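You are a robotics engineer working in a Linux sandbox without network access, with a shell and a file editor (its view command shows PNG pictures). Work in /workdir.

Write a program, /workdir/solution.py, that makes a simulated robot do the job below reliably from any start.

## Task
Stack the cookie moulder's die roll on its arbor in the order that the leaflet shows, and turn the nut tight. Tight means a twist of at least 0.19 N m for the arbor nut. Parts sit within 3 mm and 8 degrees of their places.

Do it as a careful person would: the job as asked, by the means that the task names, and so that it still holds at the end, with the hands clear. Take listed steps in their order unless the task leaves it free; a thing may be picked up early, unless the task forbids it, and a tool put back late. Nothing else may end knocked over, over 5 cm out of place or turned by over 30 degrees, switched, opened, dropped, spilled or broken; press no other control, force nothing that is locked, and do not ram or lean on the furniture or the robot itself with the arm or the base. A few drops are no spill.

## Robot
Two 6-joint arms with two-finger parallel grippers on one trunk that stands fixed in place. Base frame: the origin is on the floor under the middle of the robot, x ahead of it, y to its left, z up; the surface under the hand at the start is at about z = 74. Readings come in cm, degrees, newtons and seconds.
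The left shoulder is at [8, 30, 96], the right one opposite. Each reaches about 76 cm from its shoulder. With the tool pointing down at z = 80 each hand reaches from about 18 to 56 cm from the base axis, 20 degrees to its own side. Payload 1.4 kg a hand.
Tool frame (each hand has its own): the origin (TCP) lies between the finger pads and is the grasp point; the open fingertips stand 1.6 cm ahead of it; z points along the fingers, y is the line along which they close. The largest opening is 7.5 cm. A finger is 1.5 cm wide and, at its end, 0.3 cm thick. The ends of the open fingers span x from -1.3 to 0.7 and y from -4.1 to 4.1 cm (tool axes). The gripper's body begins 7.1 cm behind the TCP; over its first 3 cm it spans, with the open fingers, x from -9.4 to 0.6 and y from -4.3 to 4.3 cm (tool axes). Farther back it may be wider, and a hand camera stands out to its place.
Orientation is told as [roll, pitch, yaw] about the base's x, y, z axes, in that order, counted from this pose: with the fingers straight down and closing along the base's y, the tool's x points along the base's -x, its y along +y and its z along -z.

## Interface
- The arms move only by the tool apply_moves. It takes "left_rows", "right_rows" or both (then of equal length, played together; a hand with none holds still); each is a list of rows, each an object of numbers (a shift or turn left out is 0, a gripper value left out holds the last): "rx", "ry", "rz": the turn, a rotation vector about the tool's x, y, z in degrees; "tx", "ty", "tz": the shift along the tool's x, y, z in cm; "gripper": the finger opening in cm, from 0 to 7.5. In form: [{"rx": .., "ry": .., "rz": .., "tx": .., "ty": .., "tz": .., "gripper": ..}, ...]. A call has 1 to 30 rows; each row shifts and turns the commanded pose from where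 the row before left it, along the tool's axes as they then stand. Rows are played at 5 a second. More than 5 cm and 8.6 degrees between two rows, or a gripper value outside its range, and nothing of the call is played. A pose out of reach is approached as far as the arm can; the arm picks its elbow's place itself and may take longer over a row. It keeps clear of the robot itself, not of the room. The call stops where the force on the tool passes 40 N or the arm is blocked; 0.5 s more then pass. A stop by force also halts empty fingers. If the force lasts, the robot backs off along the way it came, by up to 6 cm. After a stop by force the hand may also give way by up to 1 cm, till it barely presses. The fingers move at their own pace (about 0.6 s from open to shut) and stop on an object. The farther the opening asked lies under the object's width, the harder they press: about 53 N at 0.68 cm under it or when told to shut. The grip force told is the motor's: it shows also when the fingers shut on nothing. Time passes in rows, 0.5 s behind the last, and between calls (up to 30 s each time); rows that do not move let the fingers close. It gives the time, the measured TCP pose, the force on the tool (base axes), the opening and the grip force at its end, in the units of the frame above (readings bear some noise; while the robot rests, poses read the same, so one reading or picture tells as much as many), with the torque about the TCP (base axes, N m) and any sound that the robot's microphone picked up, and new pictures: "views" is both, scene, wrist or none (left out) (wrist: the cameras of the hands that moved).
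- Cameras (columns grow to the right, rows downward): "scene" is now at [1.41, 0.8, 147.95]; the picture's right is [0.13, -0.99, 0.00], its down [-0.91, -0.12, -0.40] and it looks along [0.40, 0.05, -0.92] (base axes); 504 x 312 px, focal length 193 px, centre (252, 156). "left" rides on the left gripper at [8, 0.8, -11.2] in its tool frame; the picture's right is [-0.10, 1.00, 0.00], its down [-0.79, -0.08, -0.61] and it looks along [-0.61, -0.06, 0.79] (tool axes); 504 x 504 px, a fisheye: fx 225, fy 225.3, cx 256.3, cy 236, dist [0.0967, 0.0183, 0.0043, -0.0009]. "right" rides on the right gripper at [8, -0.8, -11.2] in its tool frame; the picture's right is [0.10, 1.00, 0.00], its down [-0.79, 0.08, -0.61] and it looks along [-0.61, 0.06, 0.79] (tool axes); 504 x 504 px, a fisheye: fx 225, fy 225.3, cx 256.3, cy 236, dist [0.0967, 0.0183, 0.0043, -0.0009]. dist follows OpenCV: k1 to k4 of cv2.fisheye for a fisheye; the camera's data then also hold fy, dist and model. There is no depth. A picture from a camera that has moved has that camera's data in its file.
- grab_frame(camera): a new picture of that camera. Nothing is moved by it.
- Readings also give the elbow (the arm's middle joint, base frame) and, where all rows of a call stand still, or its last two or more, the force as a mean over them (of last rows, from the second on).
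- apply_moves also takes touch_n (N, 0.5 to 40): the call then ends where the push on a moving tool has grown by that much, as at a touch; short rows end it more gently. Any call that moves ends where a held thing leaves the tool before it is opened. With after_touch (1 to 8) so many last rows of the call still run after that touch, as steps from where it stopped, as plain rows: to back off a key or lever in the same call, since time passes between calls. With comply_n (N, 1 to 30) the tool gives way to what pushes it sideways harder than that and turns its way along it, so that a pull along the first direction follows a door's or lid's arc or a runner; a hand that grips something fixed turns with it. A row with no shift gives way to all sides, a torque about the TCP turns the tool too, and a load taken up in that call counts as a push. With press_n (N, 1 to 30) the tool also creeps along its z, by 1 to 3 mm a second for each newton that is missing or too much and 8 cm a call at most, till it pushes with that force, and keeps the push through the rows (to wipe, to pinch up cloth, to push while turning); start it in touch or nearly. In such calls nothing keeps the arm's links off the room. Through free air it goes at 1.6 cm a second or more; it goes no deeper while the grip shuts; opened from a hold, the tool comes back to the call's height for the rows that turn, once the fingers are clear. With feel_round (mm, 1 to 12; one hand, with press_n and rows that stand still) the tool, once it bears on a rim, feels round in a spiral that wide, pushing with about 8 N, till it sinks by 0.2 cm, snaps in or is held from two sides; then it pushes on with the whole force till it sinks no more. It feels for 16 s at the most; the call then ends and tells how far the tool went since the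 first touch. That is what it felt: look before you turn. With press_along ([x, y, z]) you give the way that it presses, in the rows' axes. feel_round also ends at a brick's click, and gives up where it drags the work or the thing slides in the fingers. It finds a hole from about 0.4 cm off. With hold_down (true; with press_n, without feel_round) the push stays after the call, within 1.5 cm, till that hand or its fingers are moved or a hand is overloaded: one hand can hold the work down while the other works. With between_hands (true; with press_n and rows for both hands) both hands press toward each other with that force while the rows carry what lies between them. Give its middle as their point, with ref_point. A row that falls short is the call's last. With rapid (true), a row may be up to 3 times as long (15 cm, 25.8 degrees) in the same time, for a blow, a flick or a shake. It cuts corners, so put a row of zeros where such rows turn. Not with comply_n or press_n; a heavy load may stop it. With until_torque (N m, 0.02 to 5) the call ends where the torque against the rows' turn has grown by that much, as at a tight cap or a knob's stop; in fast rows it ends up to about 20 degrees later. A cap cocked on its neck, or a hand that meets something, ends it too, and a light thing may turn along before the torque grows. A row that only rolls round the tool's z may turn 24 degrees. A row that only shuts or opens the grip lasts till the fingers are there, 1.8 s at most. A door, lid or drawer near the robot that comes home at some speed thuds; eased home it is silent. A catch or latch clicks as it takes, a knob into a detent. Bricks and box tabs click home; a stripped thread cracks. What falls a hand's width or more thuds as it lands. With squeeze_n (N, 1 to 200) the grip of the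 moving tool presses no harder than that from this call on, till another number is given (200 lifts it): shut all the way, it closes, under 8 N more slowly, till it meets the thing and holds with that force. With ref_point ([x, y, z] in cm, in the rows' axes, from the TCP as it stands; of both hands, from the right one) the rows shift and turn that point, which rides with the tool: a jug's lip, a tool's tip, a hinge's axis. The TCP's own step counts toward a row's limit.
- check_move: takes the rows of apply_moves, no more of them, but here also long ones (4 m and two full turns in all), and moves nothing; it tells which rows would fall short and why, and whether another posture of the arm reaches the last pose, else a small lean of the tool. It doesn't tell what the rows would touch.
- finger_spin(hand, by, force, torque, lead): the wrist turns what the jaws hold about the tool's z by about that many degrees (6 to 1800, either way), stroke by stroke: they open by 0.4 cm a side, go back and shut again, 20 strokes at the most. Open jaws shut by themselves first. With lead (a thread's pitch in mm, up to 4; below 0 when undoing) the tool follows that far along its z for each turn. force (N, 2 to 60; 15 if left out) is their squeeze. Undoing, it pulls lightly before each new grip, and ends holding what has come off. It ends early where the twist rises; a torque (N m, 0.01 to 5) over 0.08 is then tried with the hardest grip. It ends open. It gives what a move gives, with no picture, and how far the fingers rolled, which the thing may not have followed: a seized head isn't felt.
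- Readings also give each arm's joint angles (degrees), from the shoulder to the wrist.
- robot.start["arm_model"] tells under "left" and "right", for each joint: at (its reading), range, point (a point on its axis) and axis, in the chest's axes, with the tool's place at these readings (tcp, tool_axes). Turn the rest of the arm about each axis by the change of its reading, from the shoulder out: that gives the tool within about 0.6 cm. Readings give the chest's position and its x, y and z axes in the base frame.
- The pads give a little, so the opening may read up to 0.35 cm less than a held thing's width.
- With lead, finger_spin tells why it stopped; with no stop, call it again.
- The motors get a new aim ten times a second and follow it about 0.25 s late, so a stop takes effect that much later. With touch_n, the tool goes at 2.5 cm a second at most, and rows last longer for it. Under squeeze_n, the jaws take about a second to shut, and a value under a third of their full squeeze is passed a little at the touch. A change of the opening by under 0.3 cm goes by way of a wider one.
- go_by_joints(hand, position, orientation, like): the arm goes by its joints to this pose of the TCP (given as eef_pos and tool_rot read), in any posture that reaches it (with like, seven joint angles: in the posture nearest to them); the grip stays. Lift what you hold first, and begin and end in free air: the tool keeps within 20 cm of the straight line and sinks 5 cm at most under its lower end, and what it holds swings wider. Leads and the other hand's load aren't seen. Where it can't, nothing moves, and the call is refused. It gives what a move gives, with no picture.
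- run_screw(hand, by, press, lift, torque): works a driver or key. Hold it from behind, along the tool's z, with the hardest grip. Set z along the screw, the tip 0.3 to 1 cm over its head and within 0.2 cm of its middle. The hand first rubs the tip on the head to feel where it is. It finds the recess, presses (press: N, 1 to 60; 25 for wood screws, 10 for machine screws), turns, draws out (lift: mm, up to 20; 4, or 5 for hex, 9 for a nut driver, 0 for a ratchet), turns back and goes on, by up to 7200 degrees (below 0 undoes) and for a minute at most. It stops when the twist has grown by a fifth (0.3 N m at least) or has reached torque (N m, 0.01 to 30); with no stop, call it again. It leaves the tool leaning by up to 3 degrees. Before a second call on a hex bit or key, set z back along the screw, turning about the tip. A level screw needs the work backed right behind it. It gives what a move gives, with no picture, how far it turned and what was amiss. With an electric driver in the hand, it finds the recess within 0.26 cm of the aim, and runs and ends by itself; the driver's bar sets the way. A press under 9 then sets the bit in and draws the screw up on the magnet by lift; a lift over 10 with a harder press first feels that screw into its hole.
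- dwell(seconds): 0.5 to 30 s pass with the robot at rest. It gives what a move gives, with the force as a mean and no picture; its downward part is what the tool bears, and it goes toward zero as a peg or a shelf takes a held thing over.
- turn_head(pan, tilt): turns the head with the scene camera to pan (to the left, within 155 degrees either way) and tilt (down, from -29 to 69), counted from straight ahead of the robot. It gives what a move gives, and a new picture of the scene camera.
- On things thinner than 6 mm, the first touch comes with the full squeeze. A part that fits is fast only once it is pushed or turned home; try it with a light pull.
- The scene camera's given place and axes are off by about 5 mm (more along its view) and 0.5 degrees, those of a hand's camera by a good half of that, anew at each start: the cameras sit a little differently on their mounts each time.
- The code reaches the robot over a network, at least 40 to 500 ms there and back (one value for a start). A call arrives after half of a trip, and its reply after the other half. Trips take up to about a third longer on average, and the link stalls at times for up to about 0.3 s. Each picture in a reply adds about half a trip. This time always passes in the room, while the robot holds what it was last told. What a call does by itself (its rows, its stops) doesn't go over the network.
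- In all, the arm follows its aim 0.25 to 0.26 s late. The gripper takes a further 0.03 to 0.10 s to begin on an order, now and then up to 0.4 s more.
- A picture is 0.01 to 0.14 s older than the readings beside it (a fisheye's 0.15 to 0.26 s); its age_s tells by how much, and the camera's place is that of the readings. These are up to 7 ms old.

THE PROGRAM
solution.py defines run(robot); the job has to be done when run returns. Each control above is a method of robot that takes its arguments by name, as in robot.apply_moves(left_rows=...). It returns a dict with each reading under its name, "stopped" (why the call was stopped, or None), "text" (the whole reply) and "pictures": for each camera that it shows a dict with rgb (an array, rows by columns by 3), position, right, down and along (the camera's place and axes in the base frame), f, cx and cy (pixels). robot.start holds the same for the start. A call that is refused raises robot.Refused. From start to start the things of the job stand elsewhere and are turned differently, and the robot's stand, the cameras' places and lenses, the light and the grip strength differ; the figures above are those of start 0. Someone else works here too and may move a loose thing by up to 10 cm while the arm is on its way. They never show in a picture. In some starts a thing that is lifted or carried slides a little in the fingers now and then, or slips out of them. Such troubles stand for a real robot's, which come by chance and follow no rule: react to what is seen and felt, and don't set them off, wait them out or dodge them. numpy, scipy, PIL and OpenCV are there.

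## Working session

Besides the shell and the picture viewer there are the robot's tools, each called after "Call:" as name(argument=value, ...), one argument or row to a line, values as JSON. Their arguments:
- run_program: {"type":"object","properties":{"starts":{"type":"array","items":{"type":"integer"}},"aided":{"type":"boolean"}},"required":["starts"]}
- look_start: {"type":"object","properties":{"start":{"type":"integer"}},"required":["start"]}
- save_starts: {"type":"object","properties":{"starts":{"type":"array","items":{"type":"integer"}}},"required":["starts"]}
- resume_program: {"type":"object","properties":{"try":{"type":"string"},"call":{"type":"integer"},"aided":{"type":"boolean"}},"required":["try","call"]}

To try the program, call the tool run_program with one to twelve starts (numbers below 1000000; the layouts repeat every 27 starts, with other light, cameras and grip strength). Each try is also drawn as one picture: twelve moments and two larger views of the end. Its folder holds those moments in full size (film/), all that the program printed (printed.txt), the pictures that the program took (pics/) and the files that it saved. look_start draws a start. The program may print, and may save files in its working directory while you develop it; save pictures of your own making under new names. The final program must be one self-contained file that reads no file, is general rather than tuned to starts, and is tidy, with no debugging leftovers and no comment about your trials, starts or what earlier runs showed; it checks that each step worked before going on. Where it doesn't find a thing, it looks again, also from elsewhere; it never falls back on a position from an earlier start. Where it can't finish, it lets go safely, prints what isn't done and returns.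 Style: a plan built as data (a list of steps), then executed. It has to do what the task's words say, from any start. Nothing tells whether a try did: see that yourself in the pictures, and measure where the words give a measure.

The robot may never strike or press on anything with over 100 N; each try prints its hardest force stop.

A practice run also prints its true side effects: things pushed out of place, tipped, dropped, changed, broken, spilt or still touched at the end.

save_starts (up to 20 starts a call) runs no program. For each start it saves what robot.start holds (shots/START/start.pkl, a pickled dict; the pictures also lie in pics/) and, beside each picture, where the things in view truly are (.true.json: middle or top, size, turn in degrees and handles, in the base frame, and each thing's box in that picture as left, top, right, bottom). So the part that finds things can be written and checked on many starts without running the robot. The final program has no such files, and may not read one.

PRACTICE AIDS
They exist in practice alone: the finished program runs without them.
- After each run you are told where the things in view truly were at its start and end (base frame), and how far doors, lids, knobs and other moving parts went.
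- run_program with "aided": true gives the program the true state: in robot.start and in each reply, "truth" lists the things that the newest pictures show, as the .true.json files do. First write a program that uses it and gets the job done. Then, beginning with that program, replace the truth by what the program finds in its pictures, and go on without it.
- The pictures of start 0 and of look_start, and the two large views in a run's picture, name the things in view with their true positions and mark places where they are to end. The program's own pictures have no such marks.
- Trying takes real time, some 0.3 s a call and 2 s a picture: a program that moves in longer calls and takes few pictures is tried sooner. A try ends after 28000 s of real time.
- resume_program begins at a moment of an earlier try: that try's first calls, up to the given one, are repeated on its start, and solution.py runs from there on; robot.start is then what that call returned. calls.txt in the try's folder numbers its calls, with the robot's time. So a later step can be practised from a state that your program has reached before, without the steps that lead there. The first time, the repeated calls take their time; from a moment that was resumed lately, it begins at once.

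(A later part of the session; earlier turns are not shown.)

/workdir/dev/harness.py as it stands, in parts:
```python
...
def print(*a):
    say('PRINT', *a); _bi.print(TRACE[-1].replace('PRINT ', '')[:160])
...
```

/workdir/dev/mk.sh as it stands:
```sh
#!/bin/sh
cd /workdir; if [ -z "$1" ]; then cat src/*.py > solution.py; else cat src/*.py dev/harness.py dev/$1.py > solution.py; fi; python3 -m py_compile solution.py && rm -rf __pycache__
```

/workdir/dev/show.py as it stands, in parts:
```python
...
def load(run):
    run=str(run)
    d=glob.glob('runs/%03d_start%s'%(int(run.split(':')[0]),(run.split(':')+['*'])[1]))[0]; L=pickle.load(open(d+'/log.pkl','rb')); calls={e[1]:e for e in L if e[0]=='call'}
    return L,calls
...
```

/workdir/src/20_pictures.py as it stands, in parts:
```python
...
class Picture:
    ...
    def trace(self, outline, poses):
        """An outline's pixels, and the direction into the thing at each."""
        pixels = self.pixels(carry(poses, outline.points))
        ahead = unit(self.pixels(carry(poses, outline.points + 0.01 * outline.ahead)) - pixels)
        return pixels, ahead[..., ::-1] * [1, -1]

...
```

```bash
cd /workdir && cat > dev/t50.py <<'E'
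import glob,sys,re,pickle,numpy as np
np.set_printoptions(suppress=True,precision=1,linewidth=200)
for f in sorted(sum([glob.glob('runs/0%s_*'%r) for r in sys.argv[1:]],[])):
    try: L=pickle.load(open(f+'/log.pkl','rb'))
    except Exception as e: print(f,e); continue
    C={e[1]:e for e in L if e[0]=='call'}
    T=open(f+'/trace.txt').read().splitlines()
    for i,l in enumerate(T):
        if ' PICK ' in l: side=l.split('] ')[1].split()[0]; nm=l.split('PICK ')[1][:5]; tilt=l.split('tilt ')[1].split()[0]
        if 'settle' in l and nm=='arbor' and float(re.search(r'\[([^\]]*)\]',l)[1].split()[2])>95.5 and 'glide' in T[i+1]:
            n=int(T[i+1].split()[0][1:])
            r=C[n+1][4]; a=C[n][4]
            print(f[5:],side[0],tilt,n,T[i+1].split('err ')[1][:20],'F0',np.array(a[side+'_contact_force']),'F1',np.array(r[side+'_contact_force']),'T',np.array(r[side+'_ft_torque']).round(2).tolist(),'dz %.2f'%(r[side+'_eef_pos'][2]-a[side+'_eef_pos'][2]),'dt %.1f'%(r['t']-a['t']), 'STOP' if r['stopped'] else '')
E
python3 dev/t50.py 25 21 19
```

```text
019_start272 l 25 245 [-0.12  0.03  0.44]  F0 [ 1.5 -0.7 -0.1] F1 [-9.1  2.3 -4.3] T [0.0, -0.15, 0.08] dz -0.13 dt 3.1 
019_start273 l 25 245 [-0.14  0.05  0.23]  F0 [ 3.1 -1.9  7.2] F1 [ 1.2 -0.8  0.7] T [-0.02, -0.14, 0.06] dz -0.11 dt 3.1 
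019_start277 r 25 244 [0.14 0.01 1.14] [ 0 F0 [4.5 2.5 4.6] F1 [ 2.3 -1.   6.2] T [-0.13, 0.13, 0.06] dz -0.05 dt 1.8 
019_start277 r 25 262 [0.01 0.02 1.08] [ 0 F0 [3.9 2.5 4.7] F1 [ 0.1 -0.7  4.4] T [-0.04, 0.12, -0.08] dz -0.09 dt 1.9 
019_start277 r 30 292 [-0.15 -0.1   0.29]  F0 [ 1.  -1.3  6. ] F1 [-7.8 -7.7 -3.4] T [-0.04, -0.1, 0.02] dz -0.05 dt 2.9 
019_start278 r 35 263 [ 0.04 -0.14  0.26]  F0 [0.9 1.1 3.8] F1 [-7.3 -8.5 -4.6] T [-0.08, 0.05, 0.08] dz 0.00 dt 2.7 
019_start279 l 25 242 [-0.16 -0.05  0.23]  F0 [ 1.7 -1.8  4.9] F1 [-9.6  3.5 -4.7] T [0.12, 0.21, 0.11] dz -0.44 dt 3.1 
019_start280 l 30 260 [ 0.18 -0.02  0.17]  F0 [ 0.  -0.2  1.4] F1 [-1.6 -0.5 -1.3] T [-0.1, -0.28, 0.06] dz -0.26 dt 3.0 
019_start282 l 30 253 [0.   0.04 0.31] [-0 F0 [ 0.8 -1.4  0.5] F1 [-11.3   4.6  -5.2] T [-0.12, -0.08, 0.1] dz -0.42 dt 2.6 
019_start284 l 35 334 [ 0.22 -0.1   0.69]  F0 [ 4.4 -1.4  0.8] F1 [ 1.7 -0.1  4.2] T [0.04, 0.05, -0.12] dz -0.07 dt 1.4 
019_start285 l 35 245 [ 0.22 -0.19  0.09]  F0 [ 2.6 -1.   4.6] F1 [-1.4  0.5 -2.6] T [0.0, 0.23, 0.09] dz -0.24 dt 2.5 
019_start288 r 30 250 [0.45 0.35 0.89] [ 0 F0 [3.4 1.8 6.5] F1 [0.4 0.6 3.9] T [0.0, 0.05, -0.03] dz 0.00 dt 1.9 
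019_start288 r 30 263 [0.37 0.22 0.97] [ 0 F0 [1.9 1.6 6.2] F1 [0.9 0.2 5. ] T [-0.03, 0.14, 0.04] dz 0.00 dt 1.9 
019_start288 r 30 299 [-0.15 -0.11  0.34]  F0 [-0.7  0.2  3.9] F1 [-4.5 -5.6 -0.6] T [-0.1, 0.26, 0.04] dz 0.20 dt 3.0 
019_start289 r 30 257 [0.55 0.28 1.01] [ 0 F0 [2.6 2.3 6.7] F1 [2.4 2.2 5.9] T [-0.06, 0.03, 0.0] dz 0.00 dt 2.1 
019_start289 r 30 276 [0.49 0.3  1.07] [ 0 F0 [2.  1.1 7.9] F1 [2.  0.6 6.3] T [-0.05, 0.0, 0.01] dz 0.00 dt 2.2 
019_start289 r 30 314 [-0.16 -0.09  0.39]  F0 [3.7 2.8 4.4] F1 [-7.5 -7.2 -4.3] T [-0.01, 0.07, 0.05] dz -0.07 dt 2.9 
019_start292 r 30 240 [0.22 0.19 1.07] [ 0 F0 [3.7 1.9 3.3] F1 [-3.  -1.7  2.1] T [-0.03, 0.01, -0.01] dz -0.11 dt 1.8 
019_start292 r 30 261 [0.41 0.27 1.04] [ 0 F0 [4.2 1.7 8.2] F1 [-4.1 -2.2 -1.5] T [0.01, -0.04, -0.02] dz -0.67 dt 2.1 
021_start405 r 30 233 [0.06 0.04 0.17] [ 0 F0 [ 1.6 -0.1  5.5] F1 [-5.7 -4.2 -1.5] T [-0.03, 0.03, 0.08] dz 0.02 dt 3.0 
021_start406 r 35 255 [0.09 0.13 0.23] [ 0 F0 [4.2 2.2 1. ] F1 [5.  5.3 3.2] T [-0.13, 0.16, 0.11] dz 0.22 dt 2.4 
021_start409 r 25 240 [-0.05  0.12  0.29]  F0 [5.8 3.9 2.8] F1 [-8.7 -8.2 -4.6] T [0.08, -0.14, 0.06] dz -0.14 dt 3.0 
021_start410 r 40 289 [0.08 0.05 0.13] [ 0 F0 [2.8 0.9 5.2] F1 [-7.4 -7.7 -4.8] T [-0.09, -0.04, 0.1] dz 0.00 dt 2.4 
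021_start411 l 35 293 [0.18 0.19 0.11] [ 0 F0 [ 3.5 -3.   4.2] F1 [-9.1  3.9 -4.7] T [-0.04, 0.34, 0.08] dz -0.07 dt 2.2 
021_start416 r 40 285 [-0.16 -0.18  0.28]  F0 [5.5 2.2 2.9] F1 [-2.6 -1.  -0.1] T [-0.07, 0.13, 0.05] dz 0.22 dt 2.2 
021_start418 l 20 262 [-0.   -0.06  0.25]  F0 [ 4.  -2.9  1.7] F1 [-8.8  1.9 -3.7] T [0.02, -0.08, 0.04] dz -0.17 dt 2.8 
021_start421 l 40 349 [-0.03  0.11  0.13]  F0 [ 0.7 -0.7  3.6] F1 [-9.3  2.5 -4.3] T [0.07, 0.1, 0.07] dz 0.09 dt 2.5 
021_start426 l 35 261 [ 0.02 -0.06  0.14]  F0 [-0.7  0.3  3.1] F1 [-10.6   1.8  -4.8] T [0.03, -0.04, 0.08] dz -0.10 dt 2.4 
021_start429 r 20 235 [-0.03 -0.04  0.24]  F0 [-1.7 -0.3  2.8] F1 [-9.3 -1.2 -4.2] T [0.01, -0.47, 0.05] dz -0.09 dt 3.1 
021_start431 l 30 242 [ 0.1  -0.19  0.18]  F0 [ 4.1 -1.8  1.9] F1 [-10.4   1.5  -4.5] T [-0.03, 0.17, 0.06] dz -0.19 dt 3.1 
025_start437 r 40 275 [-0.16 -0.07  0.27]  F0 [ 1.2 -0.1  4.6] F1 [-8.5 -8.8 -3.4] T [0.08, -0.11, 0.07] dz -0.01 dt 2.8 
025_start439 r 25 230 [-0.02 -0.04  0.26]  F0 [ 0.2 -0.2  0.6] F1 [-6.2 -5.5 -4.5] T [-0.1, 0.2, 0.09] dz -0.04 dt 2.6 
025_start440 r 35 251 [0.18 0.15 0.15] [ 0 F0 [-0.5 -0.8  0.6] F1 [-5.9 -7.7 -5.3] T [-0.16, -0.03, 0.08] dz -0.05 dt 2.7 
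025_start441 l 25 256 [-0.07 -0.08  0.26]  F0 [ 2.3 -1.7  1.2] F1 [ 2.8 -1.2  4. ] T [-0.18, -0.37, 0.06] dz -0.44 dt 3.7 STOP
025_start443 r 40 266 [0.13 0.18 0.19] [ 0 F0 [-1.4 -0.5  2.5] F1 [-8.5 -6.  -2.6] T [0.0, 0.06, 0.12] dz 0.28 dt 2.4 
025_start444 l 30 273 [0.04 0.04 0.42] [0. F0 [ 4.2 -4.7  2.5] F1 [-9.8  3.9 -5.1] T [-0.03, -0.05, 0.1] dz -0.51 dt 3.1 
025_start446 l 35 245 [ 0.18 -0.06  0.21]  F0 [ 4.7 -2.3  2.1] F1 [-8.9  3.3 -3.8] T [-0.05, -0.07, 0.08] dz -0.07 dt 2.8 
025_start447 l 35 247 [ 0.   -0.13  0.14]  F0 [-1.1  0.3  2.5] F1 [-9.5  3.9 -4.8] T [0.04, 0.21, 0.1] dz -0.27 dt 3.1 
025_start448 l 40 290 [0.   0.03 0.19] [ 0 F0 [ 2.1 -0.8  4.8] F1 [-8.8  2.6 -3.3] T [0.08, 0.21, 0.06] dz 0.03 dt 2.4 
025_start450 r 30 252 [-0.07 -0.04  0.16]  F0 [2.  0.5 4.6] F1 [-4.8 -5.1 -3.4] T [-0.14, 0.17, 0.11] dz 0.20 dt 2.6 
025_start451 r 30 244 [ 0.26 -0.    0.13]  F0 [3.1 3.  0.9] F1 [-2.9 -2.1 -2.2] T [-0.1, 0.24, 0.06] dz -0.02 dt 2.7 
025_start454 r 30 243 [0.1  0.17 0.05] [0. F0 [0.9 1.  2.3] F1 [4.3 2.5 2. ] T [0.13, -0.01, 0.0] dz 0.00 dt 3.1 
```

```bash
cd /workdir && python3 dev/show.py 25:441 251 261 263 -c 2>&1 | tail -3; sed -n '250,262p' runs/025_start441/calls.txt | cut -c1-200
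```

```text
usage: show.py [-h] [-H H] [-s S] [-c C] [-r] run [n ...]
show.py: error: argument -c: expected one argument
250 516.0 s apply_moves
251 517.2 s apply_moves
252 519.6 s apply_moves
253 520.9 s apply_moves
254 522.0 s apply_moves
255 523.2 s apply_moves
256 525.6 s apply_moves
257 529.3 s apply_moves
258 530.4 s go_by_joints
259 531.9 s apply_moves
260 538.7 s apply_moves
261 539.8 s apply_moves
262 541.9 s apply_moves
```

```bash
cd /workdir && python3 dev/show.py 25:441 251 261 -c 2 2>&1 | tail -3; python3 - <<'E'
import pickle,numpy as np
np.set_printoptions(suppress=True,precision=2,linewidth=200)
L=pickle.load(open('runs/025_start441/log.pkl','rb')); C={e[1]:e for e in L if e[0]=='call'}
for n in (255,256,257,258,259):
    r=C[n][4]; print(n,r['left_eef_pos'],r['left_tool_rot'],r['left_contact_force'],r['left_grip_width'],r.get('left_joint angles',r.get('left_joint_angles')))
print(C[257][4]['text'][:1200])
E
ls runs/025_start441 runs/025_start441/film
```

```text
255 [46.32, 5.51, 96.93] [-1.6, -28.8, -31.2] [-1.8, 0.1, -3.5] 3.26 [30.7, 27.7, 0.0, 74.5, 49.1, 88.2, -0.5]
256 [46.28, 5.33, 95.87] [-1.5, -28.9, -31.4] [2.3, -1.7, 1.2] 3.26 [30.9, 27.7, 0.0, 76.9, 46.6, 88.2, -0.5]
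257 [47.17, 5.89, 95.43] [3.0, -25.1, -109.5] [2.8, -1.2, 4.0] 3.26 [26.8, 45.5, 0.0, 46.5, 81.4, 65.6, -80.5]
258 [47.09, 5.93, 95.36] [2.7, -25.1, -109.0] [-5.1, 1.5, -2.7] 3.26 [26.8, 45.4, 0.0, 46.7, 81.3, 65.6, -80.2]
259 [47.28, 5.78, 95.65] [3.5, -25.2, -109.6] [-4.4, 1.3, -1.7] 4.86 [26.9, 45.3, 0.0, 46.2, 81.2, 65.6, -80.4]
t: 529.3
left_eef_pos: [47.17, 5.89, 95.43]
left_tool_rot: [3.0, -25.1, -109.5]
left_contact_force: [2.8, -1.2, 4.0]
left_ft_torque: [-0.18, -0.37, 0.06]
left_grip_width: 3.26
left_finger_force: 36.5
left_joint angles: [26.8, 45.5, 0.0, 46.5, 81.4, 65.6, -80.5]
left_elbow: [24.6, 20.61, 114.5]
right_eef_pos: [26.93, -44.61, 103.74]
right_tool_rot: [0.4, -30.2, -35.7]
right_contact_force: [0.0, 0.0, -0.1]
right_ft_torque: [0.01, -0.02, 0.02]
right_grip_width: 7.49
right_finger_force: 0.0
right_joint angles: [-35.1, -20.6, 0.0, 110.6, 59.8, 89.9, 0.5]
right_elbow: [0.1, -25.8, 120.69]
left joints allow a turn about the tool's z of: [30.0, -20.0]
chest position: [-0.03, 0.02, 96.01]
chest axes: [[1.0, 0.0, 0.0002], [0.0, 1.0, -0.0001], [-0.0002, 0.0001, 1.0]]
head pan, tilt: [0.0, 62.0]
stops so far: 1, the hardest at 40 N
stopped in row 12 (left hand): the force on the tool passed its limit at 40 N (the readings are from after the stop); the commanded pose is now the measured one
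runs/025_start441:
calls.txt
film
film.png
log.pkl
pics
printed.txt
solution.py
trace.txt

runs/025_start441/film:
00_0s.png
01_37s.png
02_64s.png
03_103s.png
04_152s.png
05_185s.png
06_257s.png
07_326s.png
08_453s.png
09_610s.png
10_684s.png
11_772s.png
```

```bash
cd /workdir && cp -r src src_run025 && dev/mk.sh && wc solution.py && python3 -c "import solution; print(len(solution.PLAN))" && awk 'length>120' solution.py | wc -l && grep -nE "open\(|pickle|harness|truth|imwrite|TODO|trial|debug" solution.py; python3 -m pyflakes solution.py 2>&1 | head; rm -rf __pycache__; sed -n 1,60p solution.py
```

```text
 1521  8841 74706 solution.py
15
0
python3.13: No module named pyflakes
"""Stack the cookie moulder's die roll on its arbor and turn the nut tight.

Lengths are in cm, angles in degrees, poses are 4 x 4 matrices in the base frame.
"""
import math
from collections import namedtuple
from contextlib import suppress
from itertools import chain, combinations_with_replacement, islice, product

import cv2
import numpy as np
from scipy.ndimage import maximum_filter
from scipy.optimize import least_squares, linear_sum_assignment
from scipy.sparse.csgraph import dijkstra
from scipy.spatial.transform import Rotation

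# ---------------------------------------------------------------- the kit

# `face` is the top face's radius, `under` the height at which the full radius begins, and `bore`
# the hole's radius (to the flats if it is hexed).
Part = namedtuple("Part", "name radius face height under bore hexed")
GEAR = Part("drive gear", 2.87, 2.72, 1.6, 0.0, 0.9, True)
SPACER = Part("spacer", 2.08, 2.01, 1.2, 0.1, 1.0, False)
BLUE = Part("blue die ring", 2.79, 2.74, 3.0, 0.11, 0.88, True)
WHITE = Part("white die ring", 2.79, 2.74, 3.0, 0.11, 0.88, True)
GREEN = Part("green die ring", 2.79, 2.74, 3.0, 0.11, 0.88, True)
COLLAR = Part("end collar", 2.48, 2.41, 1.4, 0.1, 0.82, False)
NUT = Part("arbor nut", 1.68, 1.615, 2.0, 0.75, 0.485, False)

# The leaflet's panels 2 to 10 each add a part. Which die ring goes where is read off the leaflet.
PANELS = {2: GEAR, 3: SPACER, 5: SPACER, 7: SPACER, 9: COLLAR, 10: NUT}
RING_PANELS = (4, 6, 8)

# The arbor, in heights over its foot. The shaft's corners point along the plate's x.
PLATE_HALF, PLATE_TOP = (3.83, 4.33), 0.62
BOLT_HALF, BOLT_TOP, BOLT_RADIUS = (3.0, 3.5), 1.1, 0.48
BOSS_RADIUS, BOSS_TOP = 1.96, 2.2
SHAFT_RADIUS, SHAFT_TOP = 0.87, 15.85
NECK_RADIUS, NECK_TOP = 0.74, 17.1
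STUD_RADIUS, STUD_FOOT, STUD_TOP = 0.39, 17.55, 19.5
PITCH = 0.15
BENCH_Z = 74.0

# The leaflet is a sheet that leans back; its frame lies in the middle of its lower edge, x to the back.
LEAFLET_LEAN, LEAFLET_TOP = 30.0, 26.5

# ---------------------------------------------------------------- poses

X, Y, Z = np.eye(3)
FINGERS_DOWN = np.diag([-1.0, 1.0, -1.0, 1.0])


def shift(offset):
    """The pose (or stack of poses) that only shifts."""
    offset = np.asarray(offset, float)
    pose = np.tile(np.eye(4), offset.shape[:-1] + (1, 1))
    pose[..., :3, 3] = offset
    return pose
```

Call:
run_program(
  starts=[513,515,517,519,521,523,525,527,529,531,533,535],
  aided=false,
)

```text
start 513: the program ran to its end; ended at 674 s after 335 calls; force stops 0; side effects: none; picture: runs/026_start513/film.png
truly, at the start (base frame, cm): drive gear middle [38.3, -2.3, 74.8], turned -16.0 degrees; spacer middle [34.6, -32.6, 74.6], turned 158.0 degrees; blue die ring middle [31.3, 9.9, 75.5], turned -172.0 degrees; spacer middle [32.6, -13.4, 74.6], turned -168.0 degrees; white die ring middle [43.3, 12.1, 75.5], turned 67.0 degrees; spacer middle [46.1, 2.3, 74.6], turned -102.0 degrees; green die ring middle [54.1, 7.7, 75.5], turned 57.0 degrees; end collar middle [27.5, -4.9, 74.7], turned -168.0 degrees; arbor nut middle [56.8, -15.3, 75.0], turned -145.0 degrees; cocoa cookie middle [38.6, 28.2, 75.8], turned -169.0 degrees; jam cookie middle [38.5, 35.2, 75.8], turned 31.0 degrees; cocoa cookie middle [45.2, 28.3, 75.8], turned 31.0 degrees; cocoa cookie middle [31.9, 28.1, 75.8], turned -147.0 degrees; jam cookie middle [45.2, 35.4, 75.8], turned -73.0 degrees; jam cookie middle [38.7, 21.1, 75.8], turned -78.0 degrees; cookie board middle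 [45.0, 28.2, 74.5], turned -90.0 degrees
truly, at the end (base frame, cm): drive gear middle [47.0, -14.0, 77.0], turned -31.0 degrees; spacer middle [46.9, -14.0, 82.6], turned -178.0 degrees; blue die ring middle [47.0, -14.0, 80.5], turned 149.0 degrees; spacer middle [47.1, -14.0, 78.4], turned -170.0 degrees; white die ring middle [47.0, -14.0, 84.7], turned 28.0 degrees; spacer middle [46.9, -14.0, 86.8], turned -83.0 degrees; green die ring middle [47.0, -14.0, 88.9], turned 30.0 degrees; end collar middle [47.0, -14.0, 91.1], turned 152.0 degrees; arbor nut middle [47.0, -14.0, 92.9], turned 163.0 degrees; stop pin middle [51.0, 43.2, 84.8], turned 180.0 degrees; cocoa cookie middle [31.9, 35.1, 75.8], turned 87.0 degrees; jam cookie middle [38.5, 35.2, 75.8], turned 31.0 degrees; cocoa cookie middle [31.9, 28.1, 75.8], turned -147.0 degrees; cocoa cookie middle [38.6, 28.2, 75.8], turned -169.0 degrees; jam cookie middle [45.2, 35.4, 75.8], turned -73.0 degrees; striped cookie middle [32.1, 21.1, 75.9], turned 115.0 degrees
put on the part of panel 3: the spacer is not where it was
put on the part of panel 7: the right arm was stopped: stopped in row 7 (right hand): the held thing left the tool; the commanded pose is now the measured one
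put on the part of panel 10: the right arm was stopped: stopped in row 7 (right hand): the held thing left the tool; the commanded pose is now the measured one
The die roll is stacked and its nut is tight.

start 515: the program ran to its end; ended at 642 s after 329 calls; force stops 0; side effects: none; picture: runs/026_start515/film.png
truly, at the start (base frame, cm): drive gear middle [40.7, 18.4, 74.8], turned -166.0 degrees; spacer middle [42.0, -4.6, 74.6], turned 30.0 degrees; blue die ring middle [51.9, 18.5, 75.5], turned 131.0 degrees; spacer middle [34.3, -13.5, 74.6], turned 0.0 degrees; white die ring middle [31.7, 9.9, 75.5], turned 85.0 degrees; spacer middle [55.9, -13.8, 74.6], turned 179.0 degrees; green die ring middle [43.2, 27.7, 75.5], turned 77.0 degrees; end collar middle [31.0, -1.5, 74.7], turned -29.0 degrees; arbor nut middle [27.5, -9.2, 75.0], turned 18.0 degrees; jam cookie middle [38.7, 41.1, 75.8], turned -78.0 degrees; jam cookie middle [44.8, 41.1, 75.8], turned -39.0 degrees; striped cookie middle [32.1, 41.1, 75.9], turned 115.0 degrees; striped cookie middle [51.4, 41.2, 75.9], turned 71.0 degrees; cocoa cookie middle [38.6, 48.2, 75.8], turned -169.0 degrees; cocoa cookie middle [45.2, 48.3, 75.8], turned 31.0 degrees; cocoa cookie middle [31.9, 48.1, 75.8], turned -147.0 degrees
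truly, at the end (base frame, cm): drive gear middle [47.0, 6.0, 77.0], turned 150.0 degrees; blue die ring middle [47.0, 6.0, 80.5], turned 90.0 degrees; white die ring middle [47.0, 6.0, 84.7], turned 93.0 degrees; green die ring middle [47.0, 6.0, 88.9], turned 32.0 degrees; end collar middle [47.0, 6.1, 91.1], turned 6.0 degrees; arbor nut middle [47.0, 6.0, 92.9], turned 46.0 degrees; cocoa cookie middle [31.9, 48.1, 75.8], turned -147.0 degrees; striped cookie middle [32.1, 41.1, 75.9], turned 115.0 degrees; cocoa cookie middle [31.9, 55.1, 75.8], turned 87.0 degrees; cocoa cookie middle [38.6, 48.2, 75.8], turned -169.0 degrees; jam cookie middle [38.7, 41.1, 75.8], turned -78.0 degrees; jam cookie middle [38.5, 55.2, 75.8], turned 31.0 degrees; jam cookie middle [44.8, 41.1, 75.8], turned -39.0 degrees; stop pin middle [51.0, 63.2, 84.8], turned 180.0 degrees; cocoa cookie middle [45.2, 48.3, 75.8], turned 31.0 degrees; cookie board middle [45.0, 48.2, 74.5], turned -90.0 degrees
The die roll is stacked and its nut is tight.

start 517: the program ran to its end; ended at 761 s after 322 calls; force stops 0; side effects: none; picture: runs/026_start517/film.png
truly, at the start (base frame, cm): drive gear middle [32.7, 10.5, 74.8], turned 2.0 degrees; spacer middle [55.6, -6.5, 74.6], turned -4.0 degrees; blue die ring middle [47.5, 15.1, 75.5], turned -118.0 degrees; spacer middle [40.9, 6.9, 74.6], turned 11.0 degrees; white die ring middle [52.8, 6.1, 75.5], turned -104.0 degrees; spacer middle [44.1, -15.4, 74.6], turned -112.0 degrees; green die ring middle [31.2, -4.2, 75.5], turned 114.0 degrees; end collar middle [40.3, -1.3, 74.7], turned -26.0 degrees; arbor nut middle [31.0, -16.1, 75.0], turned -129.0 degrees; jam cookie middle [38.7, 31.1, 75.8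], turned -78.0 degrees; jam cookie middle [44.8, 31.1, 75.8], turned -39.0 degrees; striped cookie middle [32.1, 31.1, 75.9], turned 115.0 degrees; cocoa cookie middle [38.6, 38.2, 75.8], turned -169.0 degrees; cocoa cookie middle [45.2, 38.3, 75.8], turned 31.0 degrees; cookie board middle [45.0, 38.2, 74.5], turned -90.0 degrees; cocoa cookie middle [31.9, 38.1, 75.8], turned -147.0 degrees
truly, at the end (base frame, cm): drive gear middle [47.0, -4.0, 77.0], turned -30.0 degrees; spacer middle [47.0, -4.1, 86.8], turned -13.0 degrees; blue die ring middle [47.0, -4.0, 80.5], turned -150.0 degrees; spacer middle [47.0, -4.0, 82.6], turned -14.0 degrees; white die ring middle [47.0, -4.0, 84.7], turned -90.0 degrees; spacer middle [47.0, -4.0, 78.4], turned -97.0 degrees; green die ring middle [47.0, -4.0, 88.9], turned 93.0 degrees; end collar middle [46.9, -4.0, 91.1], turned 14.0 degrees; arbor nut middle [47.0, -4.0, 92.9], turned -157.0 degrees; cocoa cookie middle [31.9, 45.1, 75.8], turned 87.0 degrees; cocoa cookie middle [31.9, 38.1, 75.8], turned -147.0 degrees; stop pin middle [51.0, 53.2, 84.8], turned 180.0 degrees; jam cookie middle [38.5, 45.2, 75.8], turned 31.0 degrees; cocoa cookie middle [38.6, 38.2, 75.8], turned -169.0 degrees; striped cookie middle [32.1, 31.1, 75.9], turned 115.0 degrees; jam cookie middle [38.7, 31.1, 75.8], turned -78.0 degrees
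free the parts that the stack would wall in: the arbor is not to be made out
The die roll is stacked and its nut is tight.

start 519: the program ran to its end; ended at 841 s after 390 calls; force stops 0; side effects: none; picture: runs/026_start519/film.png
truly, at the start (base frame, cm): drive gear middle [32.4, -1.8, 74.8], turned 16.0 degrees; spacer middle [52.5, -17.6, 74.6], turned 152.0 degrees; blue die ring middle [57.3, 17.9, 75.5], turned 64.0 degrees; spacer middle [40.5, -12.8, 74.6], turned -152.0 degrees; white die ring middle [47.9, 26.3, 75.5], turned -83.0 degrees; spacer middle [59.6, 2.8, 74.6], turned -128.0 degrees; green die ring middle [40.5, -0.3, 75.5], turned 180.0 degrees; end collar middle [54.1, -8.7, 74.7], turned -75.0 degrees; arbor nut middle [45.5, 13.9, 75.0], turned -34.0 degrees; striped cookie middle [37.1, 36.1, 75.9], turned 115.0 degrees; jam cookie middle [43.7, 36.1, 75.8], turned -78.0 degrees; jam cookie middle [49.8, 36.1, 75.8], turned -39.0 degrees; cocoa cookie middle [36.9, 43.1, 75.8], turned -147.0 degrees; cocoa cookie middle [43.6, 43.2, 75.8], turned -169.0 degrees; cocoa cookie middle [50.2, 43.3, 75.8], turned 31.0 degrees; cookie board middle [50.0, 43.2, 74.5], turned -90.0 degrees
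truly, at the end (base frame, cm): drive gear middle [52.0, 1.0, 77.0], turned 30.0 degrees; spacer middle [52.0, 1.0, 86.8], turned 168.0 degrees; blue die ring middle [52.0, 1.0, 80.5], turned 29.0 degrees; spacer middle [52.0, 1.0, 82.6], turned -132.0 degrees; white die ring middle [52.0, 1.0, 84.7], turned -89.0 degrees; green die ring middle [52.0, 1.0, 88.9], turned 148.0 degrees; end collar middle [52.0, 1.0, 91.1], turned -89.0 degrees; arbor nut middle [52.0, 1.0, 92.9], turned -106.0 degrees; cocoa cookie middle [36.9, 43.1, 75.8], turned -147.0 degrees; cocoa cookie middle [36.9, 50.1, 75.8], turned 87.0 degrees; striped cookie middle [37.1, 36.1, 75.9], turned 115.0 degrees; cocoa cookie middle [43.6, 43.2, 75.8], turned -169.0 degrees; jam cookie middle [43.5, 50.2, 75.8], turned 31.0 degrees; jam cookie middle [43.7, 36.1, 75.8], turned -78.0 degrees; stop pin middle [56.0, 58.2, 84.8], turned 180.0 degrees; cocoa cookie middle [50.2, 43.3, 75.8], turned 31.0 degrees
free the parts that the stack would wall in: the spacer is not where it was
turn the nut tight: the fingers missed the nut
The die roll is stacked and its nut is tight.

start 521: the program ran to its end; ended at 652 s after 334 calls; force stops 0; side effects: none; picture: runs/026_start521/film.png
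truly, at the start (base frame, cm): drive gear middle [31.8, -12.7, 74.8], turned -38.0 degrees; spacer middle [30.5, -20.5, 74.6], turned 88.0 degrees; blue die ring middle [55.5, 21.4, 75.5], turned -8.0 degrees; spacer middle [41.2, -13.7, 74.6], turned 179.0 degrees; white die ring middle [32.7, 14.9, 75.5], turned -138.0 degrees; spacer middle [57.0, -5.8, 74.6], turned -91.0 degrees; green die ring middle [35.2, 3.6, 75.5], turned -23.0 degrees; end collar middle [26.7, 0.6, 74.7], turned 109.0 degrees; arbor nut middle [51.4, -15.3, 75.0], turned -162.0 degrees; jam cookie middle [38.7, 36.1, 75.8], turned -78.0 degrees; jam cookie middle [44.8, 36.1, 75.8], turned -39.0 degrees; striped cookie middle [32.1, 36.1, 75.9], turned 115.0 degrees; striped cookie middle [51.4, 36.2, 75.9], turned 71.0 degrees; cocoa cookie middle [38.6, 43.2, 75.8], turned -169.0 degrees; cocoa cookie middle [45.2, 43.3, 75.8], turned 31.0 degrees; cookie board middle [45.0, 43.2, 74.5], turned -90.0 degrees
truly, at the end (base frame, cm): drive gear middle [47.0, 1.0, 77.0], turned -30.0 degrees; blue die ring middle [47.0, 1.0, 80.5], turned -29.0 degrees; white die ring middle [47.0, 1.0, 84.7], turned -150.0 degrees; spacer middle [47.0, 1.0, 86.8], turned -91.0 degrees; green die ring middle [47.0, 1.0, 88.9], turned -28.0 degrees; end collar middle [47.0, 1.0, 91.1], turned 84.0 degrees; arbor nut middle [47.0, 1.0, 92.9], turned -147.0 degrees; cocoa cookie middle [31.9, 43.1, 75.8], turned -147.0 degrees; cocoa cookie middle [31.9, 50.1, 75.8], turned 87.0 degrees; striped cookie middle [32.1, 36.1, 75.9], turned 115.0 degrees; cocoa cookie middle [38.6, 43.2, 75.8], turned -169.0 degrees; jam cookie middle [38.5, 50.2, 75.8], turned 31.0 degrees; jam cookie middle [38.7,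 36.1, 75.8], turned -78.0 degrees; stop pin middle [51.0, 58.2, 84.8], turned 180.0 degrees; cocoa cookie middle [45.2, 43.3, 75.8], turned 31.0 degrees; jam cookie middle [45.2, 50.4, 75.8], turned -73.0 degrees
put on the part of panel 6: the white die ring is not where it was
The die roll is stacked and its nut is tight.

start 523: the program ran to its end; ended at 673 s after 317 calls; force stops 0; side effects: none; picture: runs/026_start523/film.png
truly, at the start (base frame, cm): drive gear middle [35.4, 29.8, 74.8], turned -35.0 degrees; spacer middle [38.7, -7.4, 74.6], turned -108.0 degrees; blue die ring middle [51.2, 30.2, 75.5], turned -119.0 degrees; spacer middle [31.3, -9.8, 74.6], turned 60.0 degrees; white die ring middle [56.1, 17.5, 75.5], turned -17.0 degrees; spacer middle [56.2, 2.1, 74.6], turned -34.0 degrees; green die ring middle [43.1, 17.1, 75.5], turned -6.0 degrees; end collar middle [48.0, -7.7, 74.7], turned -151.0 degrees; arbor nut middle [55.1, 10.2, 75.0], turned -160.0 degrees; jam cookie middle [38.7, 41.1, 75.8], turned -78.0 degrees; jam cookie middle [44.8, 41.1, 75.8], turned -39.0 degrees; striped cookie middle [32.1, 41.1, 75.9], turned 115.0 degrees; striped cookie middle [51.4, 41.2, 75.9], turned 71.0 degrees; cocoa cookie middle [38.6, 48.2, 75.8], turned -169.0 degrees; cocoa cookie middle [45.2, 48.3, 75.8], turned 31.0 degrees; cocoa cookie middle [31.9, 48.1, 75.8], turned -147.0 degrees
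truly, at the end (base frame, cm): drive gear middle [47.0, 6.0, 77.0], turned -30.0 degrees; blue die ring middle [47.0, 6.0, 80.5], turned -150.0 degrees; white die ring middle [47.0, 6.0, 84.7], turned 30.0 degrees; spacer middle [47.0, 6.0, 86.8], turned -42.0 degrees; green die ring middle [47.0, 6.0, 88.9], turned 30.0 degrees; end collar middle [47.1, 6.0, 91.1], turned -166.0 degrees; arbor nut middle [47.0, 6.0, 92.9], turned -131.0 degrees; striped cookie middle [32.1, 41.1, 75.9], turned 115.0 degrees; cocoa cookie middle [31.9, 48.1, 75.8], turned -147.0 degrees; cocoa cookie middle [31.9, 55.1, 75.8], turned 87.0 degrees; jam cookie middle [38.7, 41.1, 75.8], turned -78.0 degrees; cocoa cookie middle [38.6, 48.2, 75.8], turned -169.0 degrees; jam cookie middle [38.5, 55.2, 75.8], turned 31.0 degrees; jam cookie middle [44.8, 41.1, 75.8], turned -39.0 degrees; cocoa cookie middle [45.2, 48.3, 75.8], turned 31.0 degrees; stop pin middle [51.0, 63.2, 84.8], turned 180.0 degrees
put on the part of panel 4: the blue die ring is not where it was
The die roll is stacked and its nut is tight.

start 525: the program ran to its end; ended at 748 s after 346 calls; force stops 0; side effects: none; picture: runs/026_start525/film.png
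truly, at the start (base frame, cm): drive gear middle [36.0, 12.1, 74.8], turned -102.0 degrees; spacer middle [41.4, -19.6, 74.6], turned -67.0 degrees; blue die ring middle [31.5, 25.1, 75.5], turned -20.0 degrees; spacer middle [52.0, -10.5, 74.6], turned -46.0 degrees; white die ring middle [50.1, 12.3, 75.5], turned 129.0 degrees; spacer middle [44.5, -8.7, 74.6], turned -108.0 degrees; green die ring middle [43.0, 26.9, 75.5], turned 113.0 degrees; end collar middle [30.3, -4.1, 74.7], turned -153.0 degrees; arbor nut middle [34.2, -11.9, 75.0], turned 127.0 degrees; jam cookie middle [38.7, 36.1, 75.8], turned -78.0 degrees; jam cookie middle [44.8, 36.1, 75.8], turned -39.0 degrees; striped cookie middle [32.1, 36.1, 75.9], turned 115.0 degrees; striped cookie middle [51.4, 36.2, 75.9], turned 71.0 degrees; cocoa cookie middle [38.6, 43.2, 75.8], turned -169.0 degrees; cocoa cookie middle [45.2, 43.3, 75.8], turned 31.0 degrees; cookie board middle [45.0, 43.2, 74.5], turned -90.0 degrees
truly, at the end (base frame, cm): drive gear middle [47.0, 1.0, 77.0], turned -90.0 degrees; blue die ring middle [47.0, 1.0, 80.5], turned 32.0 degrees; spacer middle [47.0, 1.0, 82.6], turned -20.0 degrees; white die ring middle [47.0, 1.0, 84.7], turned 154.0 degrees; spacer middle [47.0, 1.0, 86.8], turned -129.0 degrees; green die ring middle [47.0, 1.0, 88.9], turned 93.0 degrees; end collar middle [47.1, 1.0, 91.1], turned -130.0 degrees; arbor nut middle [47.0, 1.0, 92.9], turned 148.0 degrees; cocoa cookie middle [31.9, 43.1, 75.8], turned -147.0 degrees; cocoa cookie middle [31.9, 50.1, 75.8], turned 87.0 degrees; striped cookie middle [32.1, 36.1, 75.9], turned 115.0 degrees; cocoa cookie middle [38.6, 43.2, 75.8], turned -169.0 degrees; jam cookie middle [38.5, 50.2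, 75.8], turned 31.0 degrees; jam cookie middle [38.7, 36.1, 75.8], turned -78.0 degrees; stop pin middle [51.0, 58.2, 84.8], turned 180.0 degrees; cocoa cookie middle [45.2, 43.3, 75.8], turned 31.0 degrees
put on the part of panel 4: the right arm was stopped: stopped in row 7 (right hand): the held thing left the tool; the commanded pose is now the measured one
put on the part of panel 4: the blue die ring is not where it was
The die roll is stacked and its nut is tight.

start 527: the program ran to its end; ended at 651 s after 340 calls; force stops 0; side effects: none; picture: runs/026_start527/film.png
truly, at the start (base frame, cm): drive gear middle [55.3, -5.2, 74.8], turned 174.0 degrees; spacer middle [46.5, -10.0, 74.6], turned -113.0 degrees; blue die ring middle [47.3, 22.2, 75.5], turned 169.0 degrees; spacer middle [33.4, -9.9, 74.6], turned -37.0 degrees; white die ring middle [42.3, 13.7, 75.5], turned -72.0 degrees; spacer middle [33.0, -0.1, 74.6], turned -42.0 degrees; green die ring middle [57.4, 18.0, 75.5], turned -30.0 degrees; end collar middle [42.9, 1.8, 74.7], turned -110.0 degrees; arbor nut middle [38.7, 23.7, 75.0], turned 75.0 degrees; striped cookie middle [37.1, 41.1, 75.9], turned 115.0 degrees; jam cookie middle [43.7, 41.1, 75.8], turned -78.0 degrees; jam cookie middle [49.8, 41.1, 75.8], turned -39.0 degrees; cocoa cookie middle [36.9, 48.1, 75.8], turned -147.0 degrees; cocoa cookie middle [43.6, 48.2, 75.8], turned -169.0 degrees; striped cookie middle [56.4, 41.2, 75.9], turned 71.0 degrees; cocoa cookie middle [50.2, 48.3, 75.8], turned 31.0 degrees
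truly, at the end (base frame, cm): drive gear middle [52.0, 6.0, 77.0], turned 150.0 degrees; spacer middle [52.0, 6.0, 86.8], turned -94.0 degrees; blue die ring middle [52.0, 6.0, 80.5], turned 91.0 degrees; white die ring middle [52.0, 6.0, 84.7], turned -90.0 degrees; spacer middle [52.0, 6.0, 82.6], turned -12.0 degrees; green die ring middle [52.0, 6.0, 88.9], turned -28.0 degrees; end collar middle [52.1, 6.0, 91.1], turned -141.0 degrees; arbor nut middle [52.0, 6.0, 92.9], turned 74.0 degrees; cocoa cookie middle [36.9, 48.1, 75.8], turned -147.0 degrees; striped cookie middle [37.1, 41.1, 75.9], turned 115.0 degrees; cocoa cookie middle [36.9, 55.1, 75.8], turned 87.0 degrees; cocoa cookie middle [43.6, 48.2, 75.8], turned -169.0 degrees; jam cookie middle [43.7, 41.1, 75.8], turned -78.0 degrees; jam cookie middle [43.5, 55.2, 75.8], turned 31.0 degrees; jam cookie middle [49.8, 41.1, 75.8], turned -39.0 degrees; cocoa cookie middle [50.2, 48.3, 75.8], turned 31.0 degrees
put on the part of panel 5: the spacer is not where it was
The die roll is stacked and its nut is tight.

start 529: the program ran to its end; ended at 870 s after 378 calls; force stops 0; side effects: none; picture: runs/026_start529/film.png
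truly, at the start (base frame, cm): drive gear middle [34.1, 7.5, 74.8], turned 153.0 degrees; spacer middle [48.3, -12.3, 74.6], turned 81.0 degrees; blue die ring middle [34.6, 16.6, 75.5], turned 158.0 degrees; spacer middle [60.4, 4.6, 74.6], turned 17.0 degrees; white die ring middle [42.9, 3.0, 75.5], turned -104.0 degrees; spacer middle [58.9, -2.5, 74.6], turned 175.0 degrees; green die ring middle [45.3, 16.9, 75.5], turned 112.0 degrees; end collar middle [40.2, -5.9, 74.7], turned 124.0 degrees; arbor nut middle [56.3, 15.3, 75.0], turned 62.0 degrees; striped cookie middle [37.1, 41.1, 75.9], turned 115.0 degrees; jam cookie middle [43.7, 41.1, 75.8], turned -78.0 degrees; jam cookie middle [49.8, 41.1, 75.8], turned -39.0 degrees; cocoa cookie middle [36.9, 48.1, 75.8], turned -147.0 degrees; cocoa cookie middle [43.6, 48.2, 75.8], turned -169.0 degrees; striped cookie middle [56.4, 41.2, 75.9], turned 71.0 degrees; cocoa cookie middle [50.2, 48.3, 75.8], turned 31.0 degrees
truly, at the end (base frame, cm): drive gear middle [52.0, 6.0, 77.0], turned -150.0 degrees; blue die ring middle [52.0, 6.0, 80.5], turned 149.0 degrees; white die ring middle [52.0, 6.0, 84.7], turned -89.0 degrees; spacer middle [52.0, 6.0, 86.8], turned 135.0 degrees; green die ring middle [52.0, 6.0, 88.9], turned 90.0 degrees; end collar middle [52.0, 6.1, 91.1], turned 144.0 degrees; arbor nut middle [52.0, 6.0, 92.9], turned 87.0 degrees; cocoa cookie middle [36.9, 48.1, 75.8], turned -147.0 degrees; striped cookie middle [37.1, 41.1, 75.9], turned 115.0 degrees; cocoa cookie middle [36.9, 55.1, 75.8], turned 87.0 degrees; cocoa cookie middle [43.6, 48.2, 75.8], turned -169.0 degrees; jam cookie middle [43.7, 41.1, 75.8], turned -78.0 degrees; jam cookie middle [43.5, 55.2,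 75.8], turned 31.0 degrees; jam cookie middle [49.8, 41.1, 75.8], turned -39.0 degrees; cocoa cookie middle [50.2, 48.3, 75.8], turned 31.0 degrees; stop pin middle [56.0, 63.2, 84.8], turned 180.0 degrees
free the parts that the stack would wall in: the fingers missed the spacer
free the parts that the stack would wall in: there is no free way for the right arm
free the parts that the stack would wall in: the fingers missed the spacer
The die roll is stacked and its nut is tight.

start 531: the program ran to its end; ended at 654 s after 317 calls; force stops 0; side effects: none; picture: runs/026_start531/film.png
truly, at the start (base frame, cm): drive gear middle [50.4, 21.4, 74.8], turned 135.0 degrees; spacer middle [33.5, -14.5, 74.6], turned 153.0 degrees; blue die ring middle [47.7, 10.1, 75.5], turned -7.0 degrees; spacer middle [54.6, -12.8, 74.6], turned 46.0 degrees; white die ring middle [45.4, -14.2, 75.5], turned -103.0 degrees; spacer middle [56.3, 4.9, 74.6], turned -59.0 degrees; green die ring middle [34.7, -0.2, 75.5], turned 91.0 degrees; end collar middle [41.3, -23.3, 74.7], turned -172.0 degrees; arbor nut middle [37.6, -8.2, 75.0], turned -10.0 degrees; jam cookie middle [38.7, 31.1, 75.8], turned -78.0 degrees; jam cookie middle [44.8, 31.1, 75.8], turned -39.0 degrees; striped cookie middle [32.1, 31.1, 75.9], turned 115.0 degrees; cocoa cookie middle [38.6, 38.2, 75.8], turned -169.0 degrees; cocoa cookie middle [45.2, 38.3, 75.8], turned 31.0 degrees; cookie board middle [45.0, 38.2, 74.5], turned -90.0 degrees; cocoa cookie middle [31.9, 38.1, 75.8], turned -147.0 degrees
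truly, at the end (base frame, cm): drive gear middle [47.0, -4.0, 77.0], turned 90.0 degrees; spacer middle [47.0, -4.0, 82.6], turned 144.0 degrees; blue die ring middle [47.0, -4.0, 80.5], turned -30.0 degrees; spacer middle [46.9, -4.1, 86.8], turned 61.0 degrees; white die ring middle [47.0, -4.0, 84.7], turned -149.0 degrees; spacer middle [47.0, -4.0, 78.4], turned -97.0 degrees; green die ring middle [47.0, -4.0, 88.9], turned 32.0 degrees; end collar middle [47.0, -4.0, 91.1], turned -152.0 degrees; arbor nut middle [47.0, -4.0, 92.9], turned -15.0 degrees; cocoa cookie middle [31.9, 45.1, 75.8], turned 87.0 degrees; cocoa cookie middle [31.9, 38.1, 75.8], turned -147.0 degrees; stop pin middle [51.0, 53.2, 84.8], turned 180.0 degrees; jam cookie middle [38.5, 45.2, 75.8], turned 31.0 degrees; cocoa cookie middle [38.6, 38.2, 75.8], turned -169.0 degrees; striped cookie middle [32.1, 31.1, 75.9], turned 115.0 degrees; jam cookie middle [38.7, 31.1, 75.8], turned -78.0 degrees
The die roll is stacked and its nut is tight.

start 533: the program ran to its end; ended at 602 s after 275 calls; force stops 0; side effects: none; picture: runs/026_start533/film.png
truly, at the start (base frame, cm): drive gear middle [41.7, -21.8, 74.8], turned -64.0 degrees; spacer middle [32.9, -25.5, 74.6], turned 15.0 degrees; blue die ring middle [67.4, -16.0, 75.5], turned 32.0 degrees; spacer middle [35.0, -36.0, 74.6], turned -123.0 degrees; white die ring middle [54.9, -26.0, 75.5], turned 142.0 degrees; spacer middle [29.1, -32.1, 74.6], turned -117.0 degrees; green die ring middle [59.2, -8.4, 75.5], turned 87.0 degrees; end collar middle [44.8, -11.7, 74.7], turned -144.0 degrees; arbor nut middle [46.3, -38.8, 75.0], turned -117.0 degrees; leaflet middle [59.0, -46.2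, 87.3], turned -135.0 degrees; cocoa cookie middle [63.7, 11.4, 75.8], turned 168.0 degrees; striped cookie middle [58.8, 6.4, 75.9], turned 70.0 degrees; cocoa cookie middle [68.6, 16.4, 75.8], turned 42.0 degrees; cocoa cookie middle [68.5, 6.8, 75.8], turned 146.0 degrees; jam cookie middle [63.5, 1.7, 75.8], turned -123.0 degrees; jam cookie middle [73.3, 11.8, 75.8], turned -14.0 degrees
truly, at the end (base frame, cm): drive gear middle [44.5, -29.0, 77.0], turned -16.0 degrees; spacer middle [44.6, -29.0, 82.6], turned -11.0 degrees; blue die ring middle [44.5, -29.0, 80.5], turned 46.0 degrees; spacer middle [44.5, -29.0, 78.4], turned -108.0 degrees; white die ring middle [44.5, -29.0, 84.7], turned 164.0 degrees; spacer middle [44.6, -29.0, 86.8], turned -58.0 degrees; green die ring middle [44.6, -29.0, 88.9], turned 45.0 degrees; end collar middle [44.6, -29.0, 91.1], turned -165.0 degrees; arbor nut middle [44.5, -29.0, 92.9], turned -121.0 degrees; leaflet middle [59.0, -46.2, 87.3], turned -135.0 degrees
The die roll is stacked and its nut is tight.

start 535: the program ran to its end; ended at 668 s after 329 calls; force stops 0; side effects: none; picture: runs/026_start535/film.png
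truly, at the start (base frame, cm): drive gear middle [34.4, 16.3, 74.8], turned 90.0 degrees; spacer middle [34.8, 2.3, 74.6], turned -11.0 degrees; blue die ring middle [53.0, 14.4, 75.5], turned -135.0 degrees; spacer middle [38.7, -10.0, 74.6], turned -13.0 degrees; white die ring middle [51.9, -13.0, 75.5], turned -143.0 degrees; spacer middle [52.9, -23.4, 74.6], turned -125.0 degrees; green die ring middle [42.5, 13.7, 75.5], turned 115.0 degrees; end collar middle [30.3, -22.2, 74.7], turned 37.0 degrees; arbor nut middle [41.5, 5.0, 75.0], turned -47.0 degrees; jam cookie middle [38.7, 31.1, 75.8], turned -78.0 degrees; jam cookie middle [44.8, 31.1, 75.8], turned -39.0 degrees; striped cookie middle [32.1, 31.1, 75.9], turned 115.0 degrees; cocoa cookie middle [38.6, 38.2, 75.8], turned -169.0 degrees; cocoa cookie middle [45.2, 38.3, 75.8], turned 31.0 degrees; cookie board middle [45.0, 38.2, 74.5], turned -90.0 degrees; cocoa cookie middle [31.9, 38.1, 75.8], turned -147.0 degrees
truly, at the end (base frame, cm): drive gear middle [47.0, -4.0, 77.0], turned 90.0 degrees; spacer middle [47.0, -4.0, 78.4], turned -27.0 degrees; blue die ring middle [47.0, -4.0, 80.5], turned -150.0 degrees; spacer middle [47.0, -4.0, 86.8], turned -14.0 degrees; white die ring middle [47.0, -4.0, 84.7], turned 151.0 degrees; spacer middle [47.0, -4.0, 82.6], turned -100.0 degrees; green die ring middle [47.0, -4.0, 88.9], turned 88.0 degrees; end collar middle [47.0, -3.9, 91.1], turned 15.0 degrees; arbor nut middle [47.0, -4.0, 92.9], turned -59.0 degrees; cocoa cookie middle [31.9, 45.1, 75.8], turned 87.0 degrees; cocoa cookie middle [31.9, 38.1, 75.8], turned -147.0 degrees; stop pin middle [51.0, 53.2, 84.8], turned 180.0 degrees; jam cookie middle [38.5, 45.2, 75.8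], turned 31.0 degrees; cocoa cookie middle [38.6, 38.2, 75.8], turned -169.0 degrees; striped cookie middle [32.1, 31.1, 75.9], turned 115.0 degrees; jam cookie middle [38.7, 31.1, 75.8], turned -78.0 degrees
The die roll is stacked and its nut is tight.
```

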